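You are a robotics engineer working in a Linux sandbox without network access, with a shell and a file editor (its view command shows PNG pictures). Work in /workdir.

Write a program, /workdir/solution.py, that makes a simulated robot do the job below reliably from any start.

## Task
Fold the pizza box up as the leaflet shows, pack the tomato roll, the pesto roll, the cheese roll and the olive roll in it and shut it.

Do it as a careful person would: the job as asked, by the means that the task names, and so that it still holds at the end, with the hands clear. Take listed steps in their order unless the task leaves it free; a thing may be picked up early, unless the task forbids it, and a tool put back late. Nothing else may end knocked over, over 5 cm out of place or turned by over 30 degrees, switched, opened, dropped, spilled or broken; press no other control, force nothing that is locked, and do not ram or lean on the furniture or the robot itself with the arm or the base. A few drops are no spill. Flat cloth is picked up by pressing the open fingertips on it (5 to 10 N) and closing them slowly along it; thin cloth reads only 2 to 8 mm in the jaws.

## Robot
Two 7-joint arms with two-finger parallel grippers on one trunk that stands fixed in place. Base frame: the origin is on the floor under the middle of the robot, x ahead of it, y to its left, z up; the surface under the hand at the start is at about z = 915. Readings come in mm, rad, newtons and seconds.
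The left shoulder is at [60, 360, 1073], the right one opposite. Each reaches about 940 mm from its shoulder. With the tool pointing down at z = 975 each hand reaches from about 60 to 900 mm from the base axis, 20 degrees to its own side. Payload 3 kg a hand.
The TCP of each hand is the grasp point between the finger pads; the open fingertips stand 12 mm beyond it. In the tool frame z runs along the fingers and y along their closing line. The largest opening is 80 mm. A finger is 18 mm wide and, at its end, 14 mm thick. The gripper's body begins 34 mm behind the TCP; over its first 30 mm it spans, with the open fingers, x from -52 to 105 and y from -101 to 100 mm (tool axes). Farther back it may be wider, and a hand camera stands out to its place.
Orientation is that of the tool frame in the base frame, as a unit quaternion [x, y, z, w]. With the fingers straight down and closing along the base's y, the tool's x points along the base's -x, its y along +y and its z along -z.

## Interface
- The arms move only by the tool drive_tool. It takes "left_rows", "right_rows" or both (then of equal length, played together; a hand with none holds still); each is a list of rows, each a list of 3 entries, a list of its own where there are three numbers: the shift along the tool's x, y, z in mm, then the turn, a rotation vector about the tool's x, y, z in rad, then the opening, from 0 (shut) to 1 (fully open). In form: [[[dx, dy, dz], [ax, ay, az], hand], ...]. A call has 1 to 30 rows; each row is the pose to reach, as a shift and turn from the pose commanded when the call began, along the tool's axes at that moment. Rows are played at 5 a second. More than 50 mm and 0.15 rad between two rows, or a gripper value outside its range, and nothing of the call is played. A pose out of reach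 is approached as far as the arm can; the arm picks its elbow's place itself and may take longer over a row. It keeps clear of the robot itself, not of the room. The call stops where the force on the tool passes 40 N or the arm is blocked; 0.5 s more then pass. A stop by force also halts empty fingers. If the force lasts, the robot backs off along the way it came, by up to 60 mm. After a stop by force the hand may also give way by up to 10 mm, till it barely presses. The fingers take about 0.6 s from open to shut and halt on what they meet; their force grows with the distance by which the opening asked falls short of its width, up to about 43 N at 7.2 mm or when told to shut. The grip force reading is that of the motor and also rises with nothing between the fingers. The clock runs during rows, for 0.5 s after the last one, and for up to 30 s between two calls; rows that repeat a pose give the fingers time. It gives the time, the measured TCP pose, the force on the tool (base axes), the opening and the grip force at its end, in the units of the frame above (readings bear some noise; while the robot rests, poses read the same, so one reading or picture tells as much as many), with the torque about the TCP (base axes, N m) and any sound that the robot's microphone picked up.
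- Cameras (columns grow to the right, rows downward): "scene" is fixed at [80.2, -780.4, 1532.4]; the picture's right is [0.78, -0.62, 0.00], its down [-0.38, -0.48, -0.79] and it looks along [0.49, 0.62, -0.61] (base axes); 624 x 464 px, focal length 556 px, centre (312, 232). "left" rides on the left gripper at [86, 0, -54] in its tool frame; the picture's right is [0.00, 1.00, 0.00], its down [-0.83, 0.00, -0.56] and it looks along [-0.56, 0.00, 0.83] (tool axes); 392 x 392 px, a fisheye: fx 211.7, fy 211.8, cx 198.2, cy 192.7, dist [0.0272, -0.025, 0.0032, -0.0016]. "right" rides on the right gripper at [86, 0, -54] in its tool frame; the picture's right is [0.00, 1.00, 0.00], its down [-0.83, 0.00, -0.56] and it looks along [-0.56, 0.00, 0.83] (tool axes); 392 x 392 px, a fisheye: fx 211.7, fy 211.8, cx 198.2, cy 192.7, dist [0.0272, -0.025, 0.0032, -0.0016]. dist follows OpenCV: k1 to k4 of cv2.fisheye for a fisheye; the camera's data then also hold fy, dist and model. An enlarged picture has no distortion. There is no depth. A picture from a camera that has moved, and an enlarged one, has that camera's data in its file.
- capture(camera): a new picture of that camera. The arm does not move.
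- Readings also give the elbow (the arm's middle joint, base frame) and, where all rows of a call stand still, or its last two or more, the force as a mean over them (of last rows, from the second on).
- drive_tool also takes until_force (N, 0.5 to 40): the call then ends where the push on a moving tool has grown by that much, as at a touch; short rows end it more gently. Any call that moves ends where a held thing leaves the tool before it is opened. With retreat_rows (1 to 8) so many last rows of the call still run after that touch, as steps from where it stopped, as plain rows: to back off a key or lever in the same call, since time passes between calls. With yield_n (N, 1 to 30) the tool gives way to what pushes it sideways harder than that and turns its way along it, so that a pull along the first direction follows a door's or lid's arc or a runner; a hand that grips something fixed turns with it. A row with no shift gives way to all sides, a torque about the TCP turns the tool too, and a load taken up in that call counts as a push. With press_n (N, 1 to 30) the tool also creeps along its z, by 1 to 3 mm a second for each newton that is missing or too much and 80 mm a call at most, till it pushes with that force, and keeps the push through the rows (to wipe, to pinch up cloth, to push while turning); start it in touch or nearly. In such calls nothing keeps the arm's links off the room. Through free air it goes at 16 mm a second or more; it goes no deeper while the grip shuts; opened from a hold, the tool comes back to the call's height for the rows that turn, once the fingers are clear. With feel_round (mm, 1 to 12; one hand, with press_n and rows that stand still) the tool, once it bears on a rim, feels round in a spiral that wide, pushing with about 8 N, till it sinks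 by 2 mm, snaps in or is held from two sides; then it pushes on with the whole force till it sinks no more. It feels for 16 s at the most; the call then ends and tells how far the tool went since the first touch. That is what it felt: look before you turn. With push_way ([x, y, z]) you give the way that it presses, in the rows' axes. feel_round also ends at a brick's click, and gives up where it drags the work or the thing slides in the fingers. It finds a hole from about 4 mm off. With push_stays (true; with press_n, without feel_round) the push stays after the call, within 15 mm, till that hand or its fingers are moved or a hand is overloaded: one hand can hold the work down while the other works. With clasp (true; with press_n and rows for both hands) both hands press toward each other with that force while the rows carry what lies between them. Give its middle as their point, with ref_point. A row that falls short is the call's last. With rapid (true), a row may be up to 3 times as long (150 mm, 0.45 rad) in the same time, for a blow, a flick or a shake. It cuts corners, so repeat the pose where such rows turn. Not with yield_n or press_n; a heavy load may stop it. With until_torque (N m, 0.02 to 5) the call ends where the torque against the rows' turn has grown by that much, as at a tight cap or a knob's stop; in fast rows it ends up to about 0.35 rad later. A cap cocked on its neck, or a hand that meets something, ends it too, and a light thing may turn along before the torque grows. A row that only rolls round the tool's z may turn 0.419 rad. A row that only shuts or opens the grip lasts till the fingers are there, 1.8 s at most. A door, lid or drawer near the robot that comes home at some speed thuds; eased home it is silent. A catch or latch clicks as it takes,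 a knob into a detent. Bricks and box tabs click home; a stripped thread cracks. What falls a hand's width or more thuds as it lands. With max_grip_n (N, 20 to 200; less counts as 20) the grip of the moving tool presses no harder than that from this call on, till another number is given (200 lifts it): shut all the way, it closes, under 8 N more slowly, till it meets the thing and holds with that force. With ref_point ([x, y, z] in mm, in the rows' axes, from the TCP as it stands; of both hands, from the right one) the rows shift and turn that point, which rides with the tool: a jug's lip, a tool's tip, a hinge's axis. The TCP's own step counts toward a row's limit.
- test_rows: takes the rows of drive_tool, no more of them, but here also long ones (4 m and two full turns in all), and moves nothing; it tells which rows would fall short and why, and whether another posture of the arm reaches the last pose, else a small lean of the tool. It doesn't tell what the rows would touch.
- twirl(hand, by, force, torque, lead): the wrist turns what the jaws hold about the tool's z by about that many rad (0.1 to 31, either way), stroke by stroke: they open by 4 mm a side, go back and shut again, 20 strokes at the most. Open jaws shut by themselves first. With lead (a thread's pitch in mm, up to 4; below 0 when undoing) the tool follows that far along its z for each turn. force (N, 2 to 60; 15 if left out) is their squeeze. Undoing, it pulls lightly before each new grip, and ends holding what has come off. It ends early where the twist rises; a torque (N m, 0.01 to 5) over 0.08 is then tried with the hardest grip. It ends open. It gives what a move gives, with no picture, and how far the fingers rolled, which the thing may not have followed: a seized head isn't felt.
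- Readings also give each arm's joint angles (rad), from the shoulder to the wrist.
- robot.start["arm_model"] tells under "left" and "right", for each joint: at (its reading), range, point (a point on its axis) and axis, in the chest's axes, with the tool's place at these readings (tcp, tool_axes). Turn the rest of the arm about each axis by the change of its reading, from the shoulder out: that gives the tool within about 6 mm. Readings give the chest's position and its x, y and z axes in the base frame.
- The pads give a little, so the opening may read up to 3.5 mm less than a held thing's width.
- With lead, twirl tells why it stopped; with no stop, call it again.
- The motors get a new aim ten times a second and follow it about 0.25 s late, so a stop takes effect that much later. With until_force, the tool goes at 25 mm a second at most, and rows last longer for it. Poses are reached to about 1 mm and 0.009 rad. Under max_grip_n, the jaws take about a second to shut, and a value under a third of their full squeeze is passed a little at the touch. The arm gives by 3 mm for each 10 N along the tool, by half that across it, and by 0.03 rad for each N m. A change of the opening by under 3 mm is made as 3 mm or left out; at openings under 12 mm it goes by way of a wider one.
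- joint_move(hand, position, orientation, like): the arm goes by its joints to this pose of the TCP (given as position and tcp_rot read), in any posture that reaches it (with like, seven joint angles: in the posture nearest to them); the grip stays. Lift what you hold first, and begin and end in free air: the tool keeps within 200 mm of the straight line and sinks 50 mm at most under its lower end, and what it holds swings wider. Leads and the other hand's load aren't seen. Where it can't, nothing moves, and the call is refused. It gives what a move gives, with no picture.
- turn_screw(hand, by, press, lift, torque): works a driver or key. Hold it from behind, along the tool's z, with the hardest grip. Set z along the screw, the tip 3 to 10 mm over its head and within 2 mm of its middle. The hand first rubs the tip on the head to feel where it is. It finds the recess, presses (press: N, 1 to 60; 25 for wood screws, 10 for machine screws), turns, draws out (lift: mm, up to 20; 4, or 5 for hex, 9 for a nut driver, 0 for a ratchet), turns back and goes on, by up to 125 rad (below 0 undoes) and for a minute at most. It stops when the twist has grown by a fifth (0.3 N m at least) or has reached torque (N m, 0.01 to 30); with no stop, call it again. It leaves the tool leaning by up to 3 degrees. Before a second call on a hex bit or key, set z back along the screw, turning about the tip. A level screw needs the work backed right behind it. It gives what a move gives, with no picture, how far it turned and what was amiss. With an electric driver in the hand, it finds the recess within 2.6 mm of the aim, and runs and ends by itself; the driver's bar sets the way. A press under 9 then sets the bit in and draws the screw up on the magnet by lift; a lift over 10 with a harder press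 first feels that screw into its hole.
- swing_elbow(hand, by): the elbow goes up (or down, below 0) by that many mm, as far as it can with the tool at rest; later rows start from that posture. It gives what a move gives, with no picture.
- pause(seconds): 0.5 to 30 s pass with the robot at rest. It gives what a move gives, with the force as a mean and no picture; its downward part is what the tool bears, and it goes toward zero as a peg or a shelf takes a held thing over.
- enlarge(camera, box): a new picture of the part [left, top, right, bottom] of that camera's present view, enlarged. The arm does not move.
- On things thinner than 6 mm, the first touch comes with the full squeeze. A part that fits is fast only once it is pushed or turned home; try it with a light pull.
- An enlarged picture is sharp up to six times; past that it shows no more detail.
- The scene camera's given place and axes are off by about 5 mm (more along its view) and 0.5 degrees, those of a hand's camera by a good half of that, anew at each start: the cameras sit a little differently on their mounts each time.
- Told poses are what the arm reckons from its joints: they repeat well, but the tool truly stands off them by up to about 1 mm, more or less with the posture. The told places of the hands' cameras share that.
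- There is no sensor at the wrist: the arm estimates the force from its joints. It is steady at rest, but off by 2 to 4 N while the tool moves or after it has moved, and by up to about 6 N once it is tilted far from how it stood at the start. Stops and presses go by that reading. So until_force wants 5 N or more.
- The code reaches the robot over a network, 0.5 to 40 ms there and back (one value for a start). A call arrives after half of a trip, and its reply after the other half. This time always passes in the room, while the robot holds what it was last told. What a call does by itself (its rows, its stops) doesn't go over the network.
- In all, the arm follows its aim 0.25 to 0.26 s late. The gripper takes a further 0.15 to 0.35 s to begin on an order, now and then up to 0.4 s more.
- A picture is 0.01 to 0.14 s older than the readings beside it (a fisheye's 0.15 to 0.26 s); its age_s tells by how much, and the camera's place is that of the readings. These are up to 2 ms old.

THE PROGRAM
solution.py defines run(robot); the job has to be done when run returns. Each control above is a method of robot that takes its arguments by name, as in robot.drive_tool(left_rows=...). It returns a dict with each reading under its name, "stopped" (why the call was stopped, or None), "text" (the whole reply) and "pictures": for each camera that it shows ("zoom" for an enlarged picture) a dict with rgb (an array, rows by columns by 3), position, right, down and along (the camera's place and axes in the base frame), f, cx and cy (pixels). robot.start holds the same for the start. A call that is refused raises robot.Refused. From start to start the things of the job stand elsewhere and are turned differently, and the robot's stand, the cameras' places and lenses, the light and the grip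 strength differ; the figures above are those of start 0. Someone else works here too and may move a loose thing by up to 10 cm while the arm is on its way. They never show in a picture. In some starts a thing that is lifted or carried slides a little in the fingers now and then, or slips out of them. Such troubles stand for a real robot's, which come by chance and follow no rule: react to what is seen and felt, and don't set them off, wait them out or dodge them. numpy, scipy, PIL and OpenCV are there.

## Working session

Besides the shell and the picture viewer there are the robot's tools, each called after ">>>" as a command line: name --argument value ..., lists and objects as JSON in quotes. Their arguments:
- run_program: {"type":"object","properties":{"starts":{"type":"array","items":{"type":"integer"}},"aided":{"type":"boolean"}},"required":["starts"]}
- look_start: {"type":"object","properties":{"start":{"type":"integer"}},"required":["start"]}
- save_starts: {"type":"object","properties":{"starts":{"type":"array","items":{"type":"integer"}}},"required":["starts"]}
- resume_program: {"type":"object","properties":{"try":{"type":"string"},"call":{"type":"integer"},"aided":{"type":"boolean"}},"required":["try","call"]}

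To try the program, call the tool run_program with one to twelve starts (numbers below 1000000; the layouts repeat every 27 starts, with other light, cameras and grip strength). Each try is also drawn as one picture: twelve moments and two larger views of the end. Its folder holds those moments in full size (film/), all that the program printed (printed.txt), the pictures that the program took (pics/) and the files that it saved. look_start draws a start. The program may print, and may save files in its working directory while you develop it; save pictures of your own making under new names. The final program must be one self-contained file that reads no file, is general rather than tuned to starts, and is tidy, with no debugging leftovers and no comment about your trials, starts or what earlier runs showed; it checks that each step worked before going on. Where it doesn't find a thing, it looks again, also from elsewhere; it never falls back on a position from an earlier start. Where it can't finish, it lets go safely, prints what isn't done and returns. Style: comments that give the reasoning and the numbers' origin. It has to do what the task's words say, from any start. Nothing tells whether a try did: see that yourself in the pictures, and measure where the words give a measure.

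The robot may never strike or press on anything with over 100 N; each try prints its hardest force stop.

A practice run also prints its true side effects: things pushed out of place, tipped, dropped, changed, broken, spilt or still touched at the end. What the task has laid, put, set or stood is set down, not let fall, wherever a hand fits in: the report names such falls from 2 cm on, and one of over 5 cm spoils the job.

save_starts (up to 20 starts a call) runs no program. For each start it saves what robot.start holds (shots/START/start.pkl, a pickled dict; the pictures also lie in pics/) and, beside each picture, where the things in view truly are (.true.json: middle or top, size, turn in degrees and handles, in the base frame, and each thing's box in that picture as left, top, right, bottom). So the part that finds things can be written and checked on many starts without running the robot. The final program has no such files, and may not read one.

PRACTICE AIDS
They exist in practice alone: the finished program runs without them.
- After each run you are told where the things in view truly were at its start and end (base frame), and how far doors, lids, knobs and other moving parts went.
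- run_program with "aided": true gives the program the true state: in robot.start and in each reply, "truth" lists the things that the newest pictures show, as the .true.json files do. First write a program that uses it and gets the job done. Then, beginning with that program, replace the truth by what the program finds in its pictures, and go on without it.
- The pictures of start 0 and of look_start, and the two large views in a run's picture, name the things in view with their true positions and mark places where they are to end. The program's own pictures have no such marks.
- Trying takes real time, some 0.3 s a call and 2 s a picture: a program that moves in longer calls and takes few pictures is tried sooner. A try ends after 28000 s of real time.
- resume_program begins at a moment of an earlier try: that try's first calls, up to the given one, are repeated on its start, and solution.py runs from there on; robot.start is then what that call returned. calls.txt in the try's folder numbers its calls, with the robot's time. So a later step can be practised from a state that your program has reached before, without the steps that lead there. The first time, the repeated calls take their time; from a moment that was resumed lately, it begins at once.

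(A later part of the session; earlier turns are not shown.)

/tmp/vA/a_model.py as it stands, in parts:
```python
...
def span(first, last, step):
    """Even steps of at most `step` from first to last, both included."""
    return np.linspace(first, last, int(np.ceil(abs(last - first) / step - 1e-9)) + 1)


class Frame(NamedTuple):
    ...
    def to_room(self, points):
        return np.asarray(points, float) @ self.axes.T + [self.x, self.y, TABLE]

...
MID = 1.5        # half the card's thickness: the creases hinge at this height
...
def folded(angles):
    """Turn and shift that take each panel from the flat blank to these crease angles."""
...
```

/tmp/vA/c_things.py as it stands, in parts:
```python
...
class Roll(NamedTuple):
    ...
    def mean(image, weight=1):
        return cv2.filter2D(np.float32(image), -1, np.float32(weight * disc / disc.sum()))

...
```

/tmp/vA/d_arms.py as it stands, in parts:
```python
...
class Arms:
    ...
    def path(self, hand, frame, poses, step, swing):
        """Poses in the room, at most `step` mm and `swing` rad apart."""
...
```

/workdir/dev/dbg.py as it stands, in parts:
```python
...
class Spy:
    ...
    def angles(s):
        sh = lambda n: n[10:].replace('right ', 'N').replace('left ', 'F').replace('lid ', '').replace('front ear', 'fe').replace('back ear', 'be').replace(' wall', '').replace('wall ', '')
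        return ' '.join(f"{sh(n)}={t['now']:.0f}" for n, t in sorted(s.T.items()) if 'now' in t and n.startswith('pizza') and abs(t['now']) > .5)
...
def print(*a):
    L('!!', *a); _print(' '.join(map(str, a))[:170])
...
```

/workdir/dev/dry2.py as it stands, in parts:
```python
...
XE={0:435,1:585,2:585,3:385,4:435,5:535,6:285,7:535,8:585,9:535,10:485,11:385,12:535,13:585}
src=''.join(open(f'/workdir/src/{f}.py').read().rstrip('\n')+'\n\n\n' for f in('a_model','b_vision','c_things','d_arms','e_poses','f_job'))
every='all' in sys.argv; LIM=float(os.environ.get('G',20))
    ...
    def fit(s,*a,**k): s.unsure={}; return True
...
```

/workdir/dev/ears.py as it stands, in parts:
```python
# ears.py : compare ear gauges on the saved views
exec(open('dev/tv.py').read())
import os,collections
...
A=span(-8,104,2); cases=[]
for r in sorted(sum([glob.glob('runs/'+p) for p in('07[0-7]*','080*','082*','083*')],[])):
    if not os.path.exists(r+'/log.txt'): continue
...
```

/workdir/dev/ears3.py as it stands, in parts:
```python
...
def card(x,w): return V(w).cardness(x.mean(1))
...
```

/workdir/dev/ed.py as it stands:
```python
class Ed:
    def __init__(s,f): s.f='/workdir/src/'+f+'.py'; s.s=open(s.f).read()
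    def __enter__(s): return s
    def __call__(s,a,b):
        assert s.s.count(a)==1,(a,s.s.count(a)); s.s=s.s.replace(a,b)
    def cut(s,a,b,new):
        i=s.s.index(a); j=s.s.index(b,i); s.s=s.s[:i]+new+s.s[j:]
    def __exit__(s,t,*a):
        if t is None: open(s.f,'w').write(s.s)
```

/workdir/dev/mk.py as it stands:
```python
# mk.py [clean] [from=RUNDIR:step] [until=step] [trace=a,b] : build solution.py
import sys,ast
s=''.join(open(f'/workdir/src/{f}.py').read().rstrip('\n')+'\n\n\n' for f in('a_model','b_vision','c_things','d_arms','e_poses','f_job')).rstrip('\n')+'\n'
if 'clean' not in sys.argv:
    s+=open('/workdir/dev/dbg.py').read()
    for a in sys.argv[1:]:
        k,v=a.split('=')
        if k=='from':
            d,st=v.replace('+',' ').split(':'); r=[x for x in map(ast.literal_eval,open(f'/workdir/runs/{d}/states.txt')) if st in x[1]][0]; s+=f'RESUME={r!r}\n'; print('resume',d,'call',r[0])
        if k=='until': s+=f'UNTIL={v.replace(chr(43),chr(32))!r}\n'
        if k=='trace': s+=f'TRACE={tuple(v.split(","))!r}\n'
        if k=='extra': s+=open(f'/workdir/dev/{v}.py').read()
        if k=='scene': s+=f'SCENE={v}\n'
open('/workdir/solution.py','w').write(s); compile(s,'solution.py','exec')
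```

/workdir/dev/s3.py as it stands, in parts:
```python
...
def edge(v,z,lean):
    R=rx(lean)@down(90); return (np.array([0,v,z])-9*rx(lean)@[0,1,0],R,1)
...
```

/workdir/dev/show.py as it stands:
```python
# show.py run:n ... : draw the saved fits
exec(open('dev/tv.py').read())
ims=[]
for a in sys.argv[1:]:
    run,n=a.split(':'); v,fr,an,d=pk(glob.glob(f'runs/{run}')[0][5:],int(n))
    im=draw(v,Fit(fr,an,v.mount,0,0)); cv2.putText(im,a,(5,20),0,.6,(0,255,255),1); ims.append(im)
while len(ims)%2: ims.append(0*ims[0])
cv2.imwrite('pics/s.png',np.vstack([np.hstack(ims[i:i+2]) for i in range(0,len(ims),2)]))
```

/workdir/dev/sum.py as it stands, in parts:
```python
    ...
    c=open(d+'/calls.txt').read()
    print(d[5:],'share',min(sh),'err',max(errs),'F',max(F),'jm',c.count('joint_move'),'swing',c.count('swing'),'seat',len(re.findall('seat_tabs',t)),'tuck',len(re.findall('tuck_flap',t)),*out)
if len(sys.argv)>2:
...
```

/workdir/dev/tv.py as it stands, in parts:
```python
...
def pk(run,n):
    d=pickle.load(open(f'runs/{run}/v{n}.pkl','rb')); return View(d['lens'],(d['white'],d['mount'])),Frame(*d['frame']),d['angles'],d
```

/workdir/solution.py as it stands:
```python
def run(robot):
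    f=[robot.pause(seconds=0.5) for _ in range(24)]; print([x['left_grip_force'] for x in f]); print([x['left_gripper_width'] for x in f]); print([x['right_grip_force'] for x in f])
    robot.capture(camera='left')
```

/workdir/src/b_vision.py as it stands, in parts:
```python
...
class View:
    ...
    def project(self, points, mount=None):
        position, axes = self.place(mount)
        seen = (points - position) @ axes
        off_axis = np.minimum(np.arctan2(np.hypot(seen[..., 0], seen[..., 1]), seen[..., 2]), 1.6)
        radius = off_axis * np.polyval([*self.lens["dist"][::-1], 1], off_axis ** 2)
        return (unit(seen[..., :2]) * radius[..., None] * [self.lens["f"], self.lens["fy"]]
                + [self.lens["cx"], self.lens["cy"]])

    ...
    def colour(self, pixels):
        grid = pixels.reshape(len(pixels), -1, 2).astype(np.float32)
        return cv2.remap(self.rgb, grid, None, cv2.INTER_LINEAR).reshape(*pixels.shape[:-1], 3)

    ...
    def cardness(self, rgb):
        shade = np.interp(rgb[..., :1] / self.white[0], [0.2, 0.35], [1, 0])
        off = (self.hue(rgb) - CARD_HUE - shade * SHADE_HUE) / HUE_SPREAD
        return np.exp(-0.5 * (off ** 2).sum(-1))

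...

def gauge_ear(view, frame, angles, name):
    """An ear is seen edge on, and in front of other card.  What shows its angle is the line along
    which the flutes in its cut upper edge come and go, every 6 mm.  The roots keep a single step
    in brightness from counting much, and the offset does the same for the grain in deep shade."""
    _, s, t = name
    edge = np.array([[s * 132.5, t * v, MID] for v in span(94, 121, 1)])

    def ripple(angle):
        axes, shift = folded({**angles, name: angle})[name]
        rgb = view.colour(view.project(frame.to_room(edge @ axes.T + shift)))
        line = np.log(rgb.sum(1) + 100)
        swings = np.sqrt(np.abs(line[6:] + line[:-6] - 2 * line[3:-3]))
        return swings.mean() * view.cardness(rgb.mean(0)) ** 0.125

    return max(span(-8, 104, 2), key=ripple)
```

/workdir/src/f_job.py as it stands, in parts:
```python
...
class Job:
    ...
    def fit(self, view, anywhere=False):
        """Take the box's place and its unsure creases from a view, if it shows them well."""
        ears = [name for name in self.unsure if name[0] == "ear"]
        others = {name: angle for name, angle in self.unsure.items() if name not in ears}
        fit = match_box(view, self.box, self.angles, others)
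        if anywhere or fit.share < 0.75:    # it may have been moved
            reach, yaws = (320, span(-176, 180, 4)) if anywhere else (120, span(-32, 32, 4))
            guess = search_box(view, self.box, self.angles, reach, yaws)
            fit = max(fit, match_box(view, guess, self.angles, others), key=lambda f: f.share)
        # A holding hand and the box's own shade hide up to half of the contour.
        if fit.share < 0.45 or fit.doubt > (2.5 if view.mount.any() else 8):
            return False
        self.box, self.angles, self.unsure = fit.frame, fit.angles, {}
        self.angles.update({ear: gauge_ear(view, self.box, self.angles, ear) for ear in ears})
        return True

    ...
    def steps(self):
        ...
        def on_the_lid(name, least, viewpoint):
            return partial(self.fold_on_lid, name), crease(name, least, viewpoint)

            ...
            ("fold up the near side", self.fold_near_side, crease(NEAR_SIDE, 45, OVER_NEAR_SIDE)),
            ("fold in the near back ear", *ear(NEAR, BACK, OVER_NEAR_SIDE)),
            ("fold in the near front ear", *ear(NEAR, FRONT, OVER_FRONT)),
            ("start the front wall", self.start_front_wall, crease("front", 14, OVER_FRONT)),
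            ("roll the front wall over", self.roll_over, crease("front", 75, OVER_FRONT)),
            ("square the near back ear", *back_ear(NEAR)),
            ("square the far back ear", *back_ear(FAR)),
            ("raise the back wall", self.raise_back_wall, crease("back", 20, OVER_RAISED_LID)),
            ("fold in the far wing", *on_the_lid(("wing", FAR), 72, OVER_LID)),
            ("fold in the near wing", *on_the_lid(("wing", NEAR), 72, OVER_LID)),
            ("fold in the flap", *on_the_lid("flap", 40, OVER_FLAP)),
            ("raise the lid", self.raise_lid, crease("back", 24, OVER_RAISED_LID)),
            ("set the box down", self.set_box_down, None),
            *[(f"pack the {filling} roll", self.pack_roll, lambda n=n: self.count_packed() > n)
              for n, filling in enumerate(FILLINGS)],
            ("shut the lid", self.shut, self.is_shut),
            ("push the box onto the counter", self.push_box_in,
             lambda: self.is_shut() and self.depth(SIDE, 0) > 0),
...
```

```bash
cd /workdir; grep -h -E ' (rest|look):' runs/08[02]*/log.txt runs/077*/log.txt | awk '{for(i=1;i<=NF;i++) if($i=="w" && $(i+1)>60) print $(i+3)}' | sort -n | uniq -c | tr '\n' ' '; echo; grep -h -E 'carry_roll' runs/08[02]*/log.txt runs/077*/log.txt | awk '{for(i=1;i<=NF;i++) if($i=="w" && $(i+1)<52) print $(i+3)}' | sort -n | uniq -c | tr '\n' ' ' | tr -s ' '
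cat > /tmp/e3.py <<'EOF'
exec(open('/workdir/dev/ed.py').read())
with Ed('d_arms') as e:
    e('''        """Whether the fingers bear on something.  Empty, the grip force reads 0.1 N; in a light
        grip it scatters by 0.5 N, so it is read four times."""
        forces = [self.robot.pause(seconds=0.5)[hand + "_grip_force"] for _ in range(4)]
        return np.mean(forces) > 0.3
''','''        """Whether the fingers bear on something.  Empty, the grip force reads 0.3 N at most.  In a
        light grip it scatters from 0 to 1.5 N, so it is read up to ten times."""
        return any(self.robot.pause(seconds=0.5)[hand + "_grip_force"] > 0.35 for _ in range(10))
''')
EOF
python3 /tmp/e3.py; sed -i 's/max(errs)/max(errs or [0])/' dev/sum.py; echo; python3 dev/sum.py '082*' a
```

```text
    689 0.0     693 0.1      71 0.2       2 0.3 
 4 0.0 6 0.1 10 0.2 16 0.3 19 0.4 19 0.5 20 0.6 26 0.7 25 0.8 23 0.9 15 1.0 12 1.1 9 1.2 9 1.3 11 1.4 4 1.5 9 1.6 3 1.7 3 1.8 3 2.0 1 2.1 1 2.2 
082_start14 share (0.71, ' the back wall', '177') err 0 F (26, 'seat_tabs') jm 0 swing 3 seat 6 tuck 5
082_start15 share (0.64, 'ld in the flap', '226') err 0 F (24, 'seat_tabs') jm 0 swing 3 seat 6 tuck 5
082_start16 share (0.63, 'ld in the flap', '246') err 0 F (25, 'seat_tabs') jm 0 swing 3 seat 6 tuck 5
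082_start29 share (0.55, 'ront wall over', '144') err 0 F (28, 'seat_tabs') jm 1 swing 4 seat 8 tuck 5
082_start30 share (0.62, ' near back ear', '191') err 0 F (26, 'seat_tabs') jm 0 swing 3 seat 8 tuck 5
082_start31 share (0.65, 'ld in the flap', '230') err 0 F (25, 'seat_tabs') jm 0 swing 3 seat 6 tuck 5
082_start34 share (0.66, ' the near wing', '215') err 0 F (26, 'seat_tabs') jm 0 swing 3 seat 6 tuck 5
082_start40 share (0.7, 'the pesto roll', '336') err 0 F (25, 'fold_on_lid') jm 0 swing 3 seat 6 tuck 5
('start the far side', 'side-') est 6.0 8.0 true err
('foldp the far side', 'side-') est 81.0 83.0 true err
('fold far front ear', 'ear--') est 60.0 64.0 true err
('folde far back ear', 'ear-+') est 62.0 68.0 true err
('fold near back ear', 'ear++') est 66.0 72.0 true err
('foldnear front ear', 'side+') est 53.0 56.0 true err
('foldnear front ear', 'ear+-') est 66.0 72.0 true err
('starthe front wall', 'front') est 24.0 25.0 true err
('rollront wall over', 'front') est 86.0 89.0 true err
('squa near back ear', 'ear++') est 80.0 86.0 true err
('squae far back ear', 'ear-+') est 6.0 84.0 true err
('rais the back wall', 'back') est 31.0 32.0 true err
('foldn the far wing', 'back') est 0.0 2.0 true err
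('foldn the far wing', 'wing-') est 92.0 95.0 true err
('fold the near wing', 'back') est 0.0 2.0 true err
('fold the near wing', 'wing+') est 74.0 94.0 true err
('foldld in the flap', 'back') est -1.0 1.0 true err
('foldld in the flap', 'flap') est 57.0 61.0 true err
('raisraise the lid', 'back') est 34.0 36.0 true err
('shutshut the lid', 'back') est 34.0 91.0 true err
('shutshut the lid', 'lid') est 85.0 90.0 true err
```

```bash
cd /workdir; grep -H 'wing+:' runs/08[02]*/log.txt runs/077*/log.txt | sed 's/|.*//' | cut -c6-150; python3 dev/show.py $(grep -H 'wing+:[78][0-4]' runs/08[02]*/log.txt | sed -E 's#runs/([^/]*)/log.txt: *\#([0-9]+).*#\1:\2#') 082_start29:144
```

```text
080_start27/log.txt:  #216 fit ok [ 538.7 -163.1  179.9] share 0.72 doubt 0.6 back:0/ wing+:93/ true-est u 3.7 v -0.1 yaw 1.1 tilt 0 
080_start28/log.txt:  #234 fit ok [ 675.1 -163.6  180.3] share 0.61 doubt 0.6 back:0/ wing+:90/ true-est u 0.2 v 1.4 yaw -0.3 tilt 0 
080_start33/log.txt:  #221 fit ok [ 527.2 -203.9  179.8] share 0.65 doubt 0.6 back:1/ wing+:91/ true-est u 0.2 v -0.9 yaw 0.2 tilt 0 
080_start35/log.txt:  #235 fit ok [ 679.3 -235.8  179.6] share 0.72 doubt 0.6 back:-0/ wing+:80/ true-est u 3.3 v 1.2 yaw 0.4 tilt 0 
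080_start36/log.txt:  #209 fit ok [ 626.1 -251.8  179.4] share 0.69 doubt 0.7 back:1/ wing+:92/ true-est u -0.8 v -1.8 yaw -0.4 tilt 0 
080_start37/log.txt:  #216 fit ok [ 566.9 -110.1  180. ] share 0.77 doubt 0.5 back:1/ wing+:95/ true-est u 0.9 v 1.9 yaw -0.0 tilt 0 
080_start38/log.txt:  #236 fit ok [ 537.8 -113.6  179.7] share 0.69 doubt 0.6 back:2/ wing+:93/ true-est u 0.8 v -0.6 yaw 0.3 tilt 0 
080_start39/log.txt:  #210 fit ok [ 615.3 -207.6  180.2] share 0.75 doubt 0.5 back:1/ wing+:93/ true-est u 0.3 v 0.4 yaw 0.8 tilt 0 
082_start14/log.txt:  #211 fit ok [609.8 -62.3 179.8] share 0.83 doubt 0.5 back:2/ wing+:93/  
082_start15/log.txt:  #213 fit ok [624.3 -34.6 180.5] share 0.68 doubt 0.7 back:0/ wing+:93/  
082_start16/log.txt:  #233 fit ok [ 631.9 -165.6  179.8] share 0.75 doubt 0.6 back:-0/ wing+:74/  
082_start29/log.txt:  #210 fit ok [ 674.7 -111.7  179.6] share 0.65 doubt 0.6 back:0/ wing+:86/  
082_start30/log.txt:  #235 fit ok [ 516.8 -218.8  180. ] share 0.73 doubt 0.6 back:1/ wing+:94/  
082_start31/log.txt:  #217 fit ok [ 531.9 -103.4  179.1] share 0.71 doubt 0.6 back:1/ wing+:93/  
082_start34/log.txt:  #215 fit ok [616.2 -62.7 179.6] share 0.66 doubt 0.6 back:2/ wing+:93/  
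082_start40/log.txt:  #204 fit ok [ 664.  -162.4  179.9] share 0.81 doubt 0.5 back:0/ wing+:93/  
077_start12/log.txt:  #240 fit ok [ 617.9 -209.4  179.8] share 0.69 doubt 0.5 back:1/ wing+:93/ true-est u 1.9 v -0.4 yaw 0.2 tilt 0 
077_start13/log.txt:  #211 fit ok [ 665.9 -160.   179.8] share 0.71 doubt 0.5 back:1/ wing+:92/ true-est u 1.9 v -1.0 yaw 0.2 tilt 0 
077_start5/log.txt:  #200 fit ok [ 625.8 -182.1  178.1] share 0.67 doubt 0.7 back:2/ wing+:93/ true-est u 0.8 v -0.1 yaw 0.9 tilt 0 
077_start9/log.txt:  #245 fit ok [ 625.7 -246.4  181.4] share 0.62 doubt 0.6 back:0/ wing+:91/ true-est u 0.8 v 0.5 yaw -0.4 tilt 0 
```

View /workdir/pics/s.png

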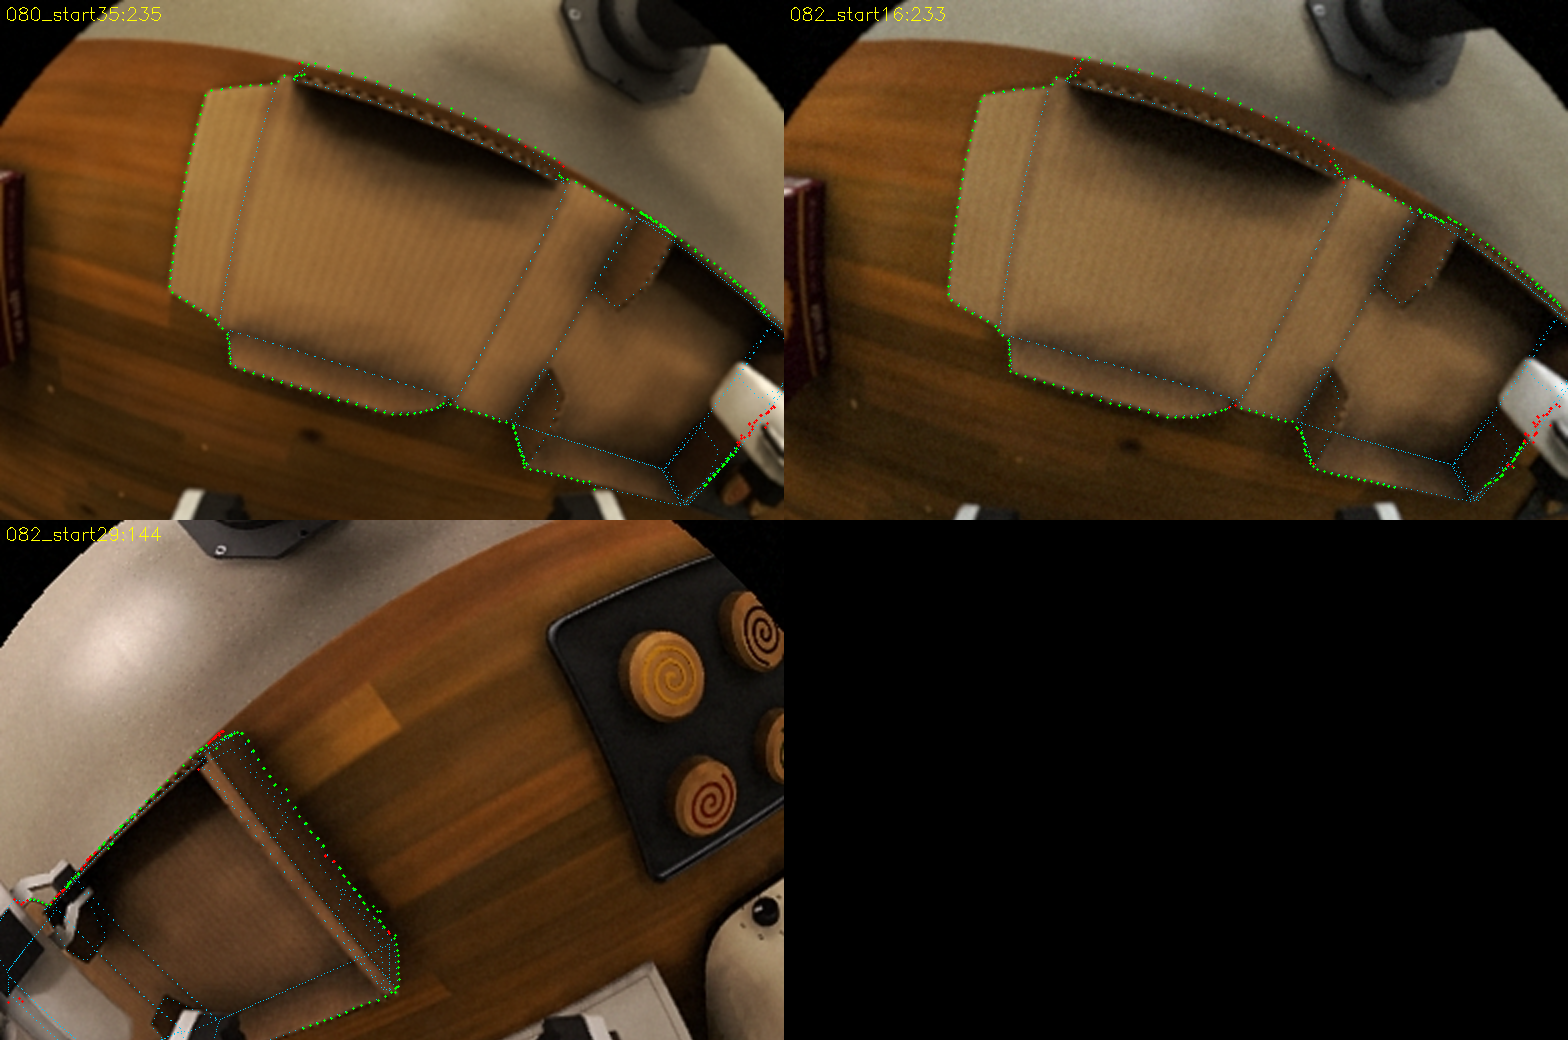

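```bash
cd /workdir; cat > dev/wings.py <<'EOF'
exec(open('dev/tv.py').read())
import os,collections
A=span(-8,104,2); R=collections.defaultdict(list)
for r in sorted(sum([glob.glob('runs/'+p) for p in('07[0-7]*','080*','082*')],[])):
    if not os.path.exists(r+'/log.txt'): continue
    steps=[(int(l.split(' call ')[1].split()[0]),l[3:].split(' call')[0]) for l in open(r+'/log.txt') if l.startswith('==')]
    for f in sorted(glob.glob(r+'/v*.pkl')):
        n=int(os.path.basename(f)[1:-4]); v,fr,an,d=pk(r[5:],n); st=[s for c,s in steps if c<n][-1]
        if not any(k[0]=='wing' for k in d['free']): continue
        for s in 1,-1:
            name=('wing',s); edge=np.array([[s*120.5,x,MID] for x in span(195,285,1)]); S=[]
            for a in A:
                ax,sh=folded({**an,name:a})[name]; rgb=v.colour(v.project(fr.to_room(edge@ax.T+sh))); l=np.log(rgb.sum(1)+100)
                S.append(np.sqrt(np.abs(l[6:]+l[:-6]-2*l[3:-3])).mean()*v.cardness(rgb.mean(0))**.125)
            S=np.array(S)**2; a=A[S.argmax()]
            R[st,s].append((int(a),round(an.get(name,0)),round(S.max()/S[np.abs(A-a)>15].max(),1)))
for k,v in R.items(): print(k,*[f'{a}/{b}/{c}' for a,b,c in v])
EOF
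python3 dev/wings.py
```

```text
('fold in the far wing', 1) 104/0/1.0 82/0/1.0 62/0/1.0 104/0/1.0 48/0/1.0 62/0/1.1 104/0/1.0 56/0/1.2 48/0/1.1 50/0/1.2 60/0/1.1 96/0/1.0 84/0/1.0 92/0/1.0 98/0/1.0 56/0/1.0 66/0/1.1 50/0/1.1 98/0/1.1 52/0/1.1 84/0/1.0 72/0/1.1 104/0/1.0 50/0/1.1 62/0/1.2 104/0/1.1 96/0/1.0 80/0/1.1 104/0/1.1 50/0/1.1
('fold in the far wing', -1) 90/93/6.4 88/92/4.5 88/93/5.7 88/93/7.1 90/93/10.6 90/92/8.2 88/92/8.5 94/12/1.2 90/94/19.8 90/93/4.0 90/95/8.2 56/17/1.1 54/19/1.0 90/94/15.6 88/93/6.2 88/92/12.5 90/93/22.7 88/93/6.4 90/94/15.8 88/93/6.6 88/92/7.5 90/94/7.2 90/93/14.2 88/92/7.7 88/92/4.5 90/93/4.9 90/95/15.4 88/92/7.0 90/95/15.5 88/93/7.7
('fold in the near wing', 1) 90/93/39.1 90/93/30.1 90/94/24.1 92/93/30.7 90/92/52.6 92/94/21.3 90/0/21.4 96/94/11.0 90/93/34.0 90/92/45.3 92/93/32.0 92/91/18.1 90/93/12.2 90/90/59.9 90/91/22.9 88/80/11.0 92/92/78.7 92/95/32.7 90/93/25.2 92/93/28.6 92/93/32.5 90/93/54.7 90/74/20.9 90/86/42.3 90/94/35.6 92/93/37.9 92/93/29.1 92/93/52.6
('fold in the near wing', -1) 90/93/9.2 88/92/3.5 88/93/5.5 88/93/7.5 90/93/15.0 88/92/6.7 88/92/9.3 88/92/8.1 90/94/13.4 90/93/15.2 90/95/7.1 90/94/13.1 88/93/3.1 88/92/7.8 88/93/5.4 88/93/5.3 88/94/7.3 88/93/7.7 90/92/13.5 90/94/8.5 88/93/6.3 88/92/5.5 88/92/4.4 88/93/4.7 90/95/17.8 88/92/4.7 90/95/16.4 88/93/5.1
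```

```bash
cd /workdir; cat > /tmp/e4.py <<'EOF'
exec(open('/workdir/dev/ed.py').read())
with Ed('b_vision') as e:
    e('''def gauge_ear(view, frame, angles, name):
    """An ear is seen edge on, and in front of other card.  What shows its angle is the line along
    which the flutes in its cut upper edge come and go, every 6 mm.  The roots keep a single step
    in brightness from counting much, and the offset does the same for the grain in deep shade."""
    _, s, t = name
    edge = np.array([[s * 132.5, t * v, MID] for v in span(94, 121, 1)])
''','''def gauge_flutes(view, frame, angles, name):
    """An ear or an upright wing is seen edge on.  What shows its angle is the line along which
    the flutes in its cut upper edge come and go, every 6 mm.  The roots keep a single step in
    brightness from counting much, and the offset does the same for the grain in deep shade."""
    u, vs = (132.5, name[2] * span(94, 121, 1)) if name[0] == "ear" else (120.5, span(195, 285, 1))
    edge = np.array([[name[1] * u, v, MID] for v in vs])
''')
with Ed('f_job') as e:
    e('''        self.angles.update({ear: gauge_ear(view, self.box, self.angles, ear) for ear in ears})
''','''        for name in ears + [name for name in others if name[0] == "wing" and fit.angles[name] > 50]:
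            self.angles[name] = gauge_flutes(view, self.box, self.angles, name)
''')
    e('*on_the_lid(("wing", FAR), 72, OVER_LID)', '*on_the_lid(("wing", FAR), 80, OVER_LID)')
    e('*on_the_lid(("wing", NEAR), 72, OVER_LID)', '*on_the_lid(("wing", NEAR), 80, OVER_LID)')
EOF
python3 /tmp/e4.py; sed -i 's/gauge_ear/gauge_flutes/' dev/*.py; python3 dev/mk.py; awk 'length>100' src/*.py; python3 dev/dry2.py 0 2>&1 | tail -5; ls runs/082_start14 | grep -v pkl; python3 - <<'EOF'
import cv2,glob
print(sorted(glob.glob('/workdir/runs/082_start14/film/*')))
EOF
```

```text
start 0 (628.0, -220.0, 174.0) 435
   square the far back ea pinch_back_ear gap 15 L6R5 r: lim 0.84 j4 low 56  
   square the far back ea pinch_back_ear gap 13 L6R5 r: lim 0.85 j4 low 56  
   square the far back ea pinch_back_ear gap 15 L6R5 r: lim 0.85 j4 low 56  
   t 562 nearside:90,-218 backwall:90,-156 nearwing:100,-156 theflap:90,-156
calls.txt
film
film.png
joints.txt
log.txt
pics
printed.txt
solution.py
states.txt
['/workdir/runs/082_start14/film/00_0s.png', '/workdir/runs/082_start14/film/01_37s.png', '/workdir/runs/082_start14/film/02_60s.png', '/workdir/runs/082_start14/film/03_100s.png', '/workdir/runs/082_start14/film/04_128s.png', '/workdir/runs/082_start14/film/05_189s.png', '/workdir/runs/082_start14/film/06_241s.png', '/workdir/runs/082_start14/film/07_337s.png', '/workdir/runs/082_start14/film/08_422s.png', '/workdir/runs/082_start14/film/09_581s.png', '/workdir/runs/082_start14/film/10_679s.png', '/workdir/runs/082_start14/film/11_730s.png']
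```

View /workdir/runs/082_start14/film.png

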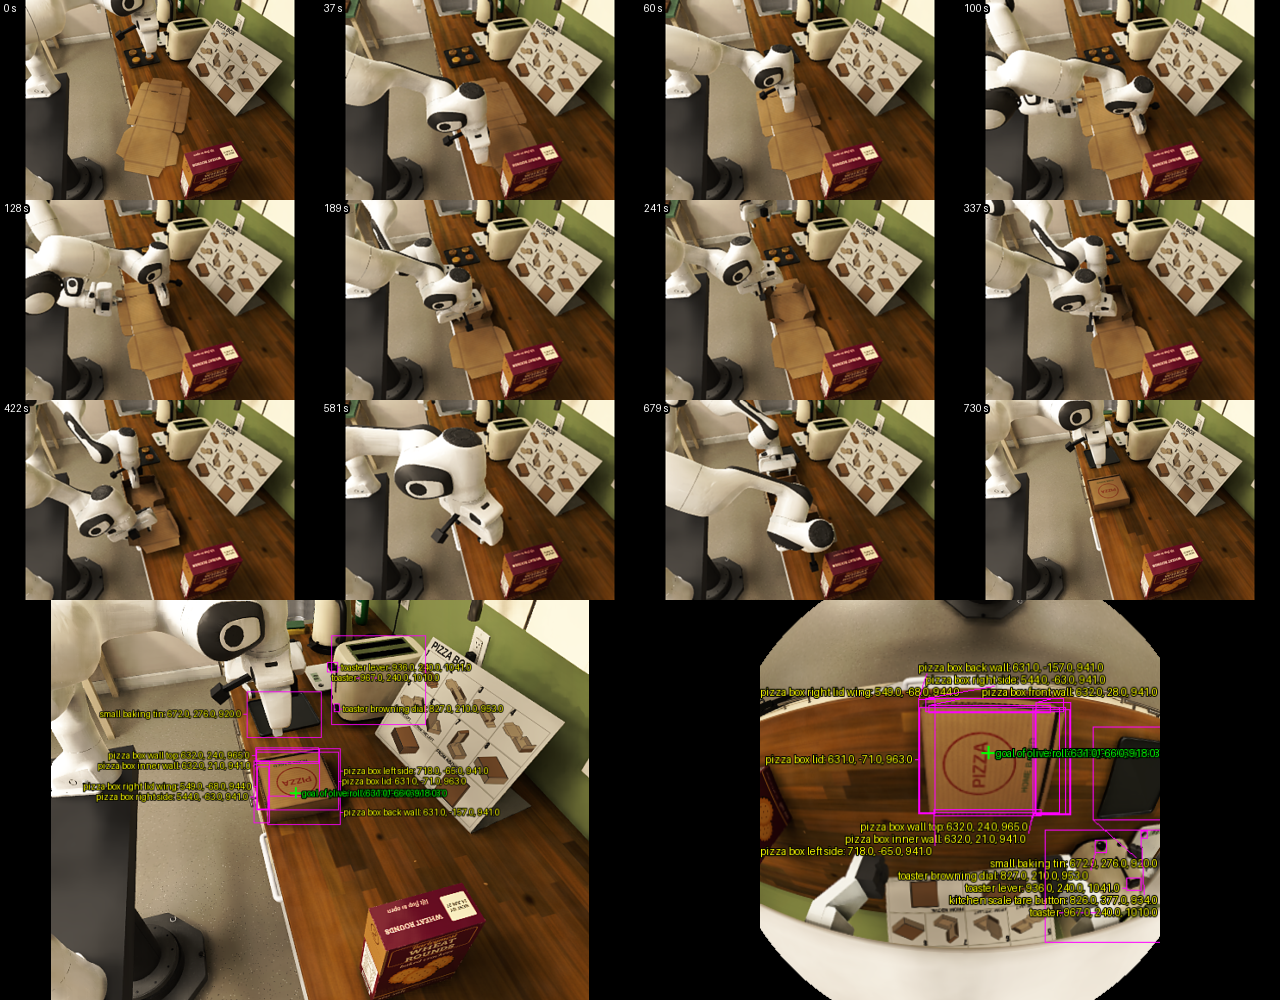

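```bash
cd /workdir; ls pics | head -50; ls runs/002_start0/pics runs/001_start0/pics 2>/dev/null
```

```text
leaf.png
s.png
starts.png
runs/002_start0/pics:
000_left.json
000_left.png
000_right.json
000_right.png
000_scene.json
000_scene.png
001_zoom.json
001_zoom.png
002_zoom.json
002_zoom.png
003_zoom.json
003_zoom.png
004_zoom.json
004_zoom.png
005_zoom.json
005_zoom.png
006_zoom.json
006_zoom.png
007_zoom.json
007_zoom.png
008_zoom.json
008_zoom.png
009_zoom.json
009_zoom.png
```

View /workdir/pics/leaf.png

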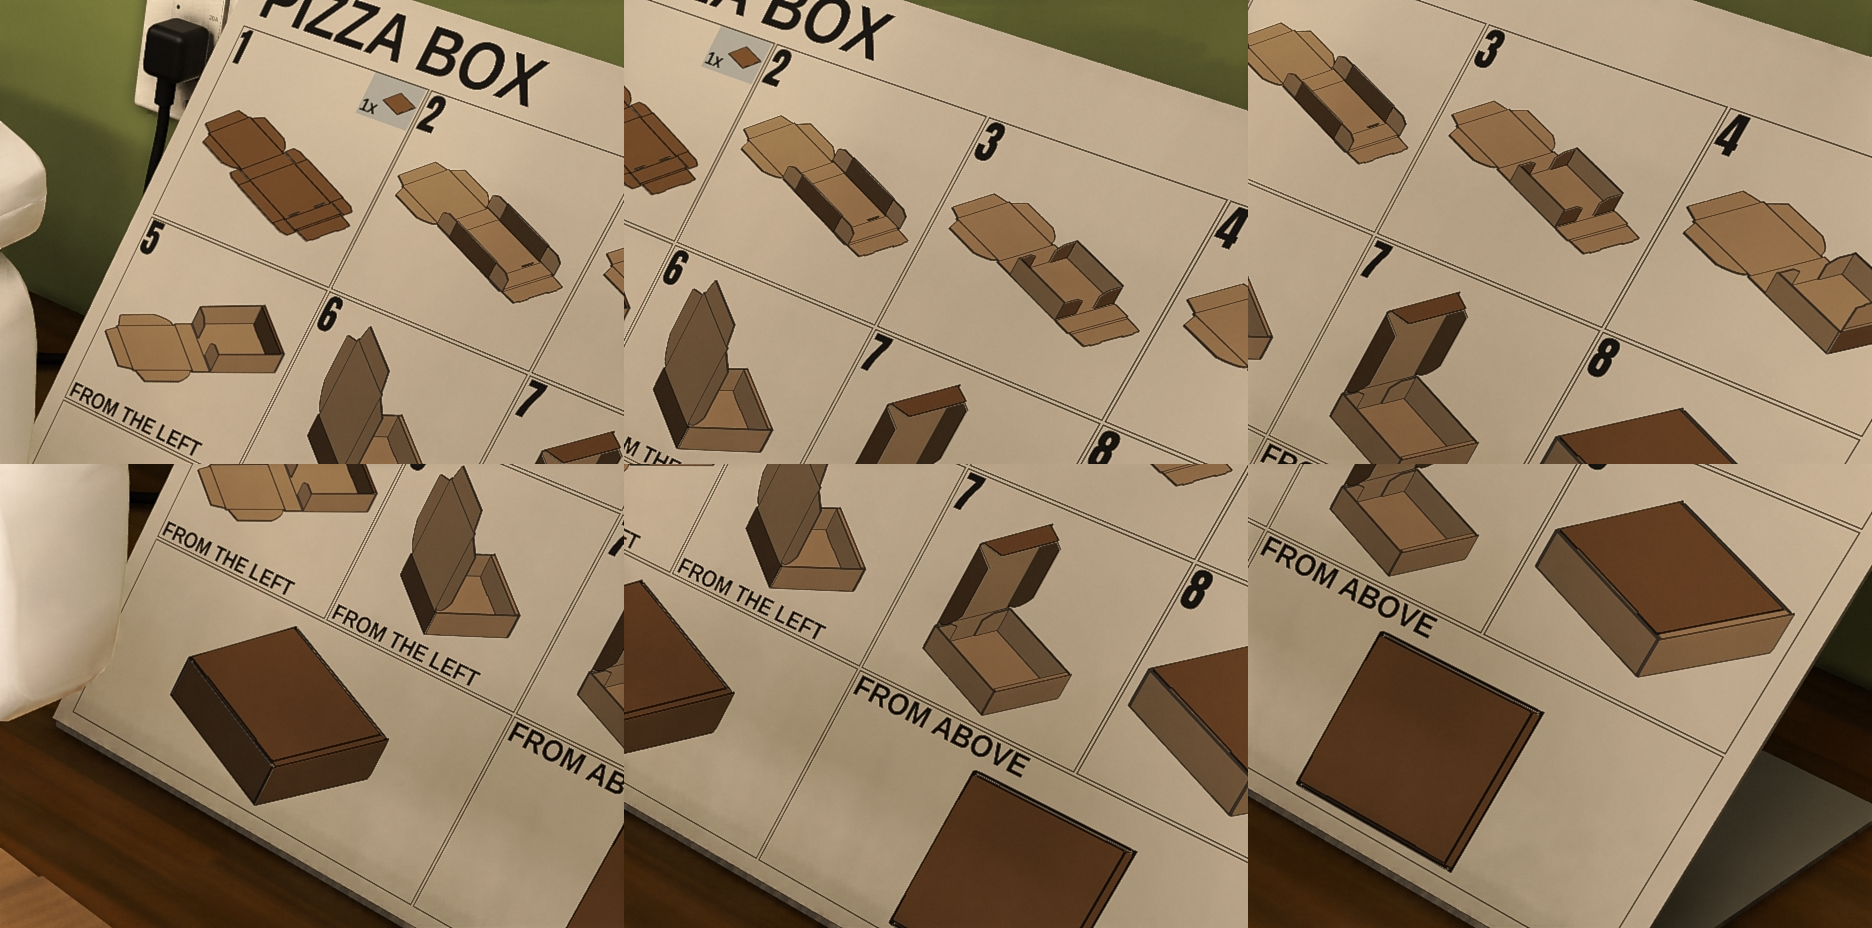

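```bash
cd /workdir; cp -r src bak/src_085
cat dev/dry2.py; cat dev/fake.py
```

```text
# dry2.py [all] START[,dy] ... : kinematic dry run of the real program (vision stubbed)
import sys,os,json,traceback; sys.path.insert(0,'/workdir/dev'); from fake import *
XE={0:435,1:585,2:585,3:385,4:435,5:535,6:285,7:535,8:585,9:535,10:485,11:385,12:535,13:585}
src=''.join(open(f'/workdir/src/{f}.py').read().rstrip('\n')+'\n\n\n' for f in('a_model','b_vision','c_things','d_arms','e_poses','f_job'))
every='all' in sys.argv; LIM=float(os.environ.get('G',20))
for a in [a for a in sys.argv[1:] if a!='all']:
    n=int(a.split(',')[0]); dy=int(a.split(',')[1]) if ',' in a else 0; T={}
    for c in('scene','left','right'):
        for t in json.load(open(f'/workdir/shots/{n}/pics/000_{c}.true.json'))['things']: T[t['name']]=t
    b=T['pizza box']; B=(b['centre'][0],b['centre'][1]+dy,b['yaw']); rolls=np.array([T[k+' roll']['centre'][:2] for k in('tomato','pesto','cheese','olive')])+[0,dy]; xe=XE[n]
    G={}; exec(src,G); f=Fake(n,B,xe); J=G['Job']; Fr=G['Frame']; tinedge=rolls[:,1].min()-60; print('start',a,B,xe)
    def survey(s): s.box=Fr(*B); s.counter=Fr(xe,B[1],180); [s.locate('right',*v) for v in[(70,30,280,-10),(0,170,280,80),(90,130,280,0)]]
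    J.survey=survey
    def fit(s,*a,**k): s.unsure={}; return True
    J.fit=fit; G['View']=lambda *a: None
    J.calibrate=lambda s,h,vs: [s.locate(h,*v) for v in vs]
    G['free_run']=lambda v,c,st,w: c.from_room([xe,tinedge if w<0 else tinedge-640,915])[1]
    def bte(s):
        s.locate(*G['OVER_BLANK'])
        if abs(s.overhang()-10)>1: s.drag_blank(30,0); s.box=Fr(xe+76.5,B[1],180); s.locate(*G['OVER_BLANK'])
    J.bring_to_edge=bte
    def grasp(s,h,p,t): s.move(**{h:[p.opened(0)]},hold=3); s.arms.clicks+=2
    J.grasp=grasp; J.seat_tabs=lambda s: s.move(left=[G['front_grip'](0,4),G['front_grip'](32,80)]); G['Arms'].width=lambda s,h: min(80,s.aim[h].gap if hasattr(s,'aim') else 80); G['Arms'].holds=lambda s,h: True
    R=[np.r_[p,915] for p in rolls]
    G['find_rolls']=lambda v,fr,ar,reach: [G['Roll'](fr.from_room(p)[:2],np.array(h)) for p,h in zip(R,G['FILLINGS'].values()) if np.abs(fr.from_room(p)[:2]-ar).max()<reach]
    cr=J.carry_roll
    def carry(s,h,src_,tg):
        cr(s,h,src_,tg); i=np.argmin([np.linalg.norm(s.box.from_room(p)[:2]-src_.tip[:2]) for p in R]); R[i]=s.box.to_room(tg.tip*[1,1,0])
        st=[round(G['stretch'](h,s.box,p)) for p in(src_,tg)]
        if h=='right' or max(st)>700: print('   roll',i,h,tg.tip[:2],st)
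    J.carry_roll=carry
    dt=f.drive_tool
    def dt2(**k):
        r=dt(**k); g,err,lim,low=f.res; st=[x for x in traceback.extract_stack() if x.name not in('move','look','locate','dt2','rest','stands')][-1]
        ss={h:G['stretch'](h,Fr(0,0,0),job.arms.pose(h,Fr(0,0,0))) for h in('left','right')}
        if every or g[0]<LIM or max(err.values())>1 or min(low.values())<5 or min(ss.values())<222: print('  ',cur[:22],st.name,f.rep,f'stretch {min(ss.values()):.0f}' if min(ss.values())<222 else '',where(f,job.box) if os.environ.get('W') else '')
        return r
    f.drive_tool=dt2; sl=J.slide; moves=[]
    def sl2(s,*a,**k):
        b=s.box; sl(s,*a,**k)
        if b is not s.box: moves.append(f'{cur.split()[-2][:4]}{cur.split()[-1][:4]}:{s.box.x-xe:.0f},{s.box.y:.0f}')
    J.slide=sl2; job=J(f)
    for cur,act,chk in job.steps():
        act(); job.level=None
        assert not chk or chk(),cur
    print('   t',round(f.t),*moves)
# kinematic stand-in for the robot: reach, joint limits and clearances, no physics
import numpy as np,pickle,sys
from scipy.spatial.transform import Rotation as Rot
DH=[(0,.333,0),(0,0,-90),(0,.316,90),(.0825,0,90),(-.0825,.384,-90),(0,0,90),(.088,0,90)]
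LO=np.array([-2.862,-1.728,-2.862,-3.037,-2.862,.017,-2.862]); HI=np.array([2.862,1.728,2.862,-.105,2.862,3.717,2.862])
SP={1:[(0,-.08,0,.055),(0,-.03,0,.06),(0,0,-.12,.06),(0,0,-.17,.06),(0,0,-.25,.07)],2:[(0,0,.03,.055),(0,0,.08,.055),(0,-.12,0,.055),(0,-.17,0,.055)],
3:[(0,0,-.06,.05),(0,0,-.1,.06),(.08,.06,0,.052),(.08,.02,0,.052)],4:[(0,0,.02,.052),(0,0,.06,.052),(-.08,.095,0,.055),(-.08,.06,0,.052)],
5:[(0,.03,0,.05),(0,.082,0,.05),(0,0,-.22,.055),(0,.03,-.17,.055),(0,.05,-.12,.048),(0,.06,-.06,.048)],
6:[(0,0,0,.05),(.04,.015,0,.05),(.085,.035,0,.05),(.085,-.02,0,.05)],7:[(0,0,.07,.046),(.02,.04,.08,.025),(.04,.02,.08,.025),(.04,.06,.085,.02),(.06,.04,.085,.02)]}
HS=[(0,y,z,r) for y in(-78,-45,-15,15,45,78) for z,r in((-57,24),(-80,26))]+[(86,0,-60,20),(60,0,-70,16),(0,0,0,14),(0,0,-20,20)]
def Tm(a,d,al,q):
    ca,sa=np.cos(np.radians(al)),np.sin(np.radians(al)); c,s=np.cos(q),np.sin(q)
    return np.array([[c,-s,0,a*1000],[s*ca,c*ca,-sa,-sa*d*1000],[s*sa,c*sa,ca,ca*d*1000],[0,0,0,1]])
class Arm:
    def __init__(s,h,j):
        s.h=h; s.g=1 if h=='right' else -1; s.B=np.eye(4); s.B[:3,3]=[60,-360*s.g,740]
        s.q=np.array([s.g*j[0],j[1],s.g*j[2],-j[3],s.g*j[4],np.pi-j[5],s.g*(j[6]+np.pi/4)])
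        s.E=np.eye(4); s.E[2,3]=207; s.E[:3,:3]=Rot.from_rotvec([0,0,np.pi-s.g*np.pi/4]).as_matrix()
    def fk(s,q):
        T=s.B; L=[]
        for (a,d,al),x in zip(DH,q): T=T@Tm(a,d,al,x); L.append(T)
        return L,T@s.E
    def ik(s,p,R):
        q=s.q.copy()
        for i in range(60):
            L,T=s.fk(q); e=np.r_[(p-T[:3,3])/300,Rot.from_matrix(R@T[:3,:3].T).as_rotvec()]
            if i>4 and np.linalg.norm(e)<3e-4: break
            O=np.array([l[:3,3] for l in L]); Z=np.array([l[:3,2] for l in L])
            J=np.r_[np.cross(Z,T[:3,3]-O).T/300,Z.T]
            x=(2*q-LO-HI)/(HI-LO)
            if q[3]>-.48 and (np.linalg.pinv(J)@e)[3]>0: J[:,3]=0
            W=np.diag(np.where(abs(x)>.985,.02,1)); Ji=W@J.T@np.linalg.inv(J@W@J.T+(2e-4+.05*(e@e)*(i>8))*np.eye(6))
            dq=Ji@e
            if i<5:
                y=np.cross([0,0,1.],O[4]-O[1]); y/=np.linalg.norm(y); g=np.r_[np.cross(Z[:3],O[3]-O[:3])@y/300,0,0,0,0]
                n=-.25*x**15-.6*g*((O[3]-O[1])@y/300); n[2]-=.1*q[2]
                dq=dq+(np.eye(7)-Ji@J)@n
            dq*=min(1,.2/max(1e-9,abs(dq).max())); q=np.clip(q+dq,LO,HI); q[3]=min(q[3],-.47)
        L,T=s.fk(q); e=np.linalg.norm(p-T[:3,3])+300*np.linalg.norm(Rot.from_matrix(R@T[:3,:3].T).as_rotvec())
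        if e<25: s.q=q
        return e
    def spheres(s):
        L,T=s.fk(s.q); o=[]
        for k,v in SP.items():
            v=np.array(v)*1000; o.append(np.c_[v[:,:3]@L[k-1][:3,:3].T+L[k-1][:3,3],v[:,3],np.full(len(v),k)])
        v=np.array(HS,float); o.append(np.c_[v[:,:3]@T[:3,:3].T+T[:3,3],v[:,3],np.full(len(v),8)])
        return np.vstack(o)
class Refused(Exception): pass
class Fake:
    fake=True; Refused=Refused
    def __init__(s,start=0,box=None,xe=435,say=True):
        st=pickle.load(open(f'/workdir/shots/{start}/start.pkl','rb')); s.A={h:Arm(h,st[h+'_joint angles']) for h in('left','right')}
        s.w={'left':80,'right':80}; s.t=0; s.box=box; s.xe=xe; s.cmd={h:a.fk(a.q)[1] for h,a in s.A.items()}; s.pics=st['pictures']; s.start=s.reply(); s.rep=''
    def reply(s):
        r={'stopped':None,'text':'','t':round(s.t,1),'pictures':s.pics,'truth':[{'name':'pizza box','centre':[s.box[0],s.box[1],916],'yaw':s.box[2],'tilt':0}]}
        for h,a in s.A.items():
            T=s.cmd[h]; r.update({h+'_position':T[:3,3].tolist(),h+'_tcp_rot':Rot.from_matrix(T[:3,:3]).as_quat().tolist(),h+'_ft_force':[0,0,0],h+'_torque':[0,0,0],h+'_gripper_width':s.w[h],h+'_grip_force':0,h+'_joint angles':a.q.tolist(),h+'_elbow':a.fk(a.q)[0][3][:3,3].tolist()})
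        return r
    def capture(s,**k): return s.reply()
    enlarge=pause=swing_elbow=capture
    def gap(s):
        a,b=s.A['left'].spheres(),s.A['right'].spheres(); D=np.linalg.norm(a[:,None,:3]-b[None,:,:3],axis=2)-a[:,None,3]-b[None,:,3]
        i,j=np.unravel_index(D.argmin(),D.shape); return D[i,j],int(a[i,4]),int(b[j,4])
    def drive_tool(s,left_rows=None,right_rows=None,**k):
        rows={h:r for h,r in(('left',left_rows),('right',right_rows)) if r}; c0=dict(s.cmd); g=(999,0,0); err={h:0 for h in rows}; lim={h:(9,0) for h in rows}; low={h:999 for h in rows}
        for i in range(len(next(iter(rows.values())))):
            for h,r in rows.items():
                D=np.eye(4); D[:3,3]=r[i][0]; D[:3,:3]=Rot.from_rotvec(r[i][1]).as_matrix(); T=c0[h]@D
                assert np.linalg.norm(T[:3,3]-s.cmd[h][:3,3])<50.01, 'row too long'
                s.cmd[h]=T; s.w[h]=max(2.6,80*r[i][2]); a=s.A[h]
                err[h]=max(err[h],a.ik(T[:3,3],T[:3,:3])); m=np.minimum(a.q-LO,HI-a.q); m[3]=min(m[3],-.47-a.q[3]); lim[h]=min(lim[h],(m.min(),m.argmin()+1))
                P=a.spheres(); P=P[(P[:,4]>2)&((P[:,4]<8)|(P[:,3]>20))]; dx=np.maximum(0,s.xe-P[:,0]); low[h]=min(low[h],(np.hypot(dx,np.maximum(0,P[:,2]-915))-P[:,3]).min())
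            g=min(g,s.gap()); s.t+=.2
        s.t+=.5; s.res=(g,err,lim,low)
        s.rep=f'gap {g[0]:.0f} L{g[1]}R{g[2]} '+' '.join(f"{h[0]}: "+(f'ERR {err[h]:.0f} ' if err[h]>1 else '')+f'lim {lim[h][0]:.2f} j{lim[h][1]} low {low[h]:.0f}' for h in rows)
        return s.reply()
def where(f,fr):
    a,b=f.A['left'].spheres(),f.A['right'].spheres(); D=np.linalg.norm(a[:,None,:3]-b[None,:,:3],axis=2)-a[:,None,3]-b[None,:,3]
    i,j=np.unravel_index(D.argmin(),D.shape); return f"L{fr.from_room(a[i,:3]).round()} R{fr.from_room(b[j,:3]).round()} qL {f.A['left'].q.round(1)} qR {f.A['right'].q.round(1)}"
```

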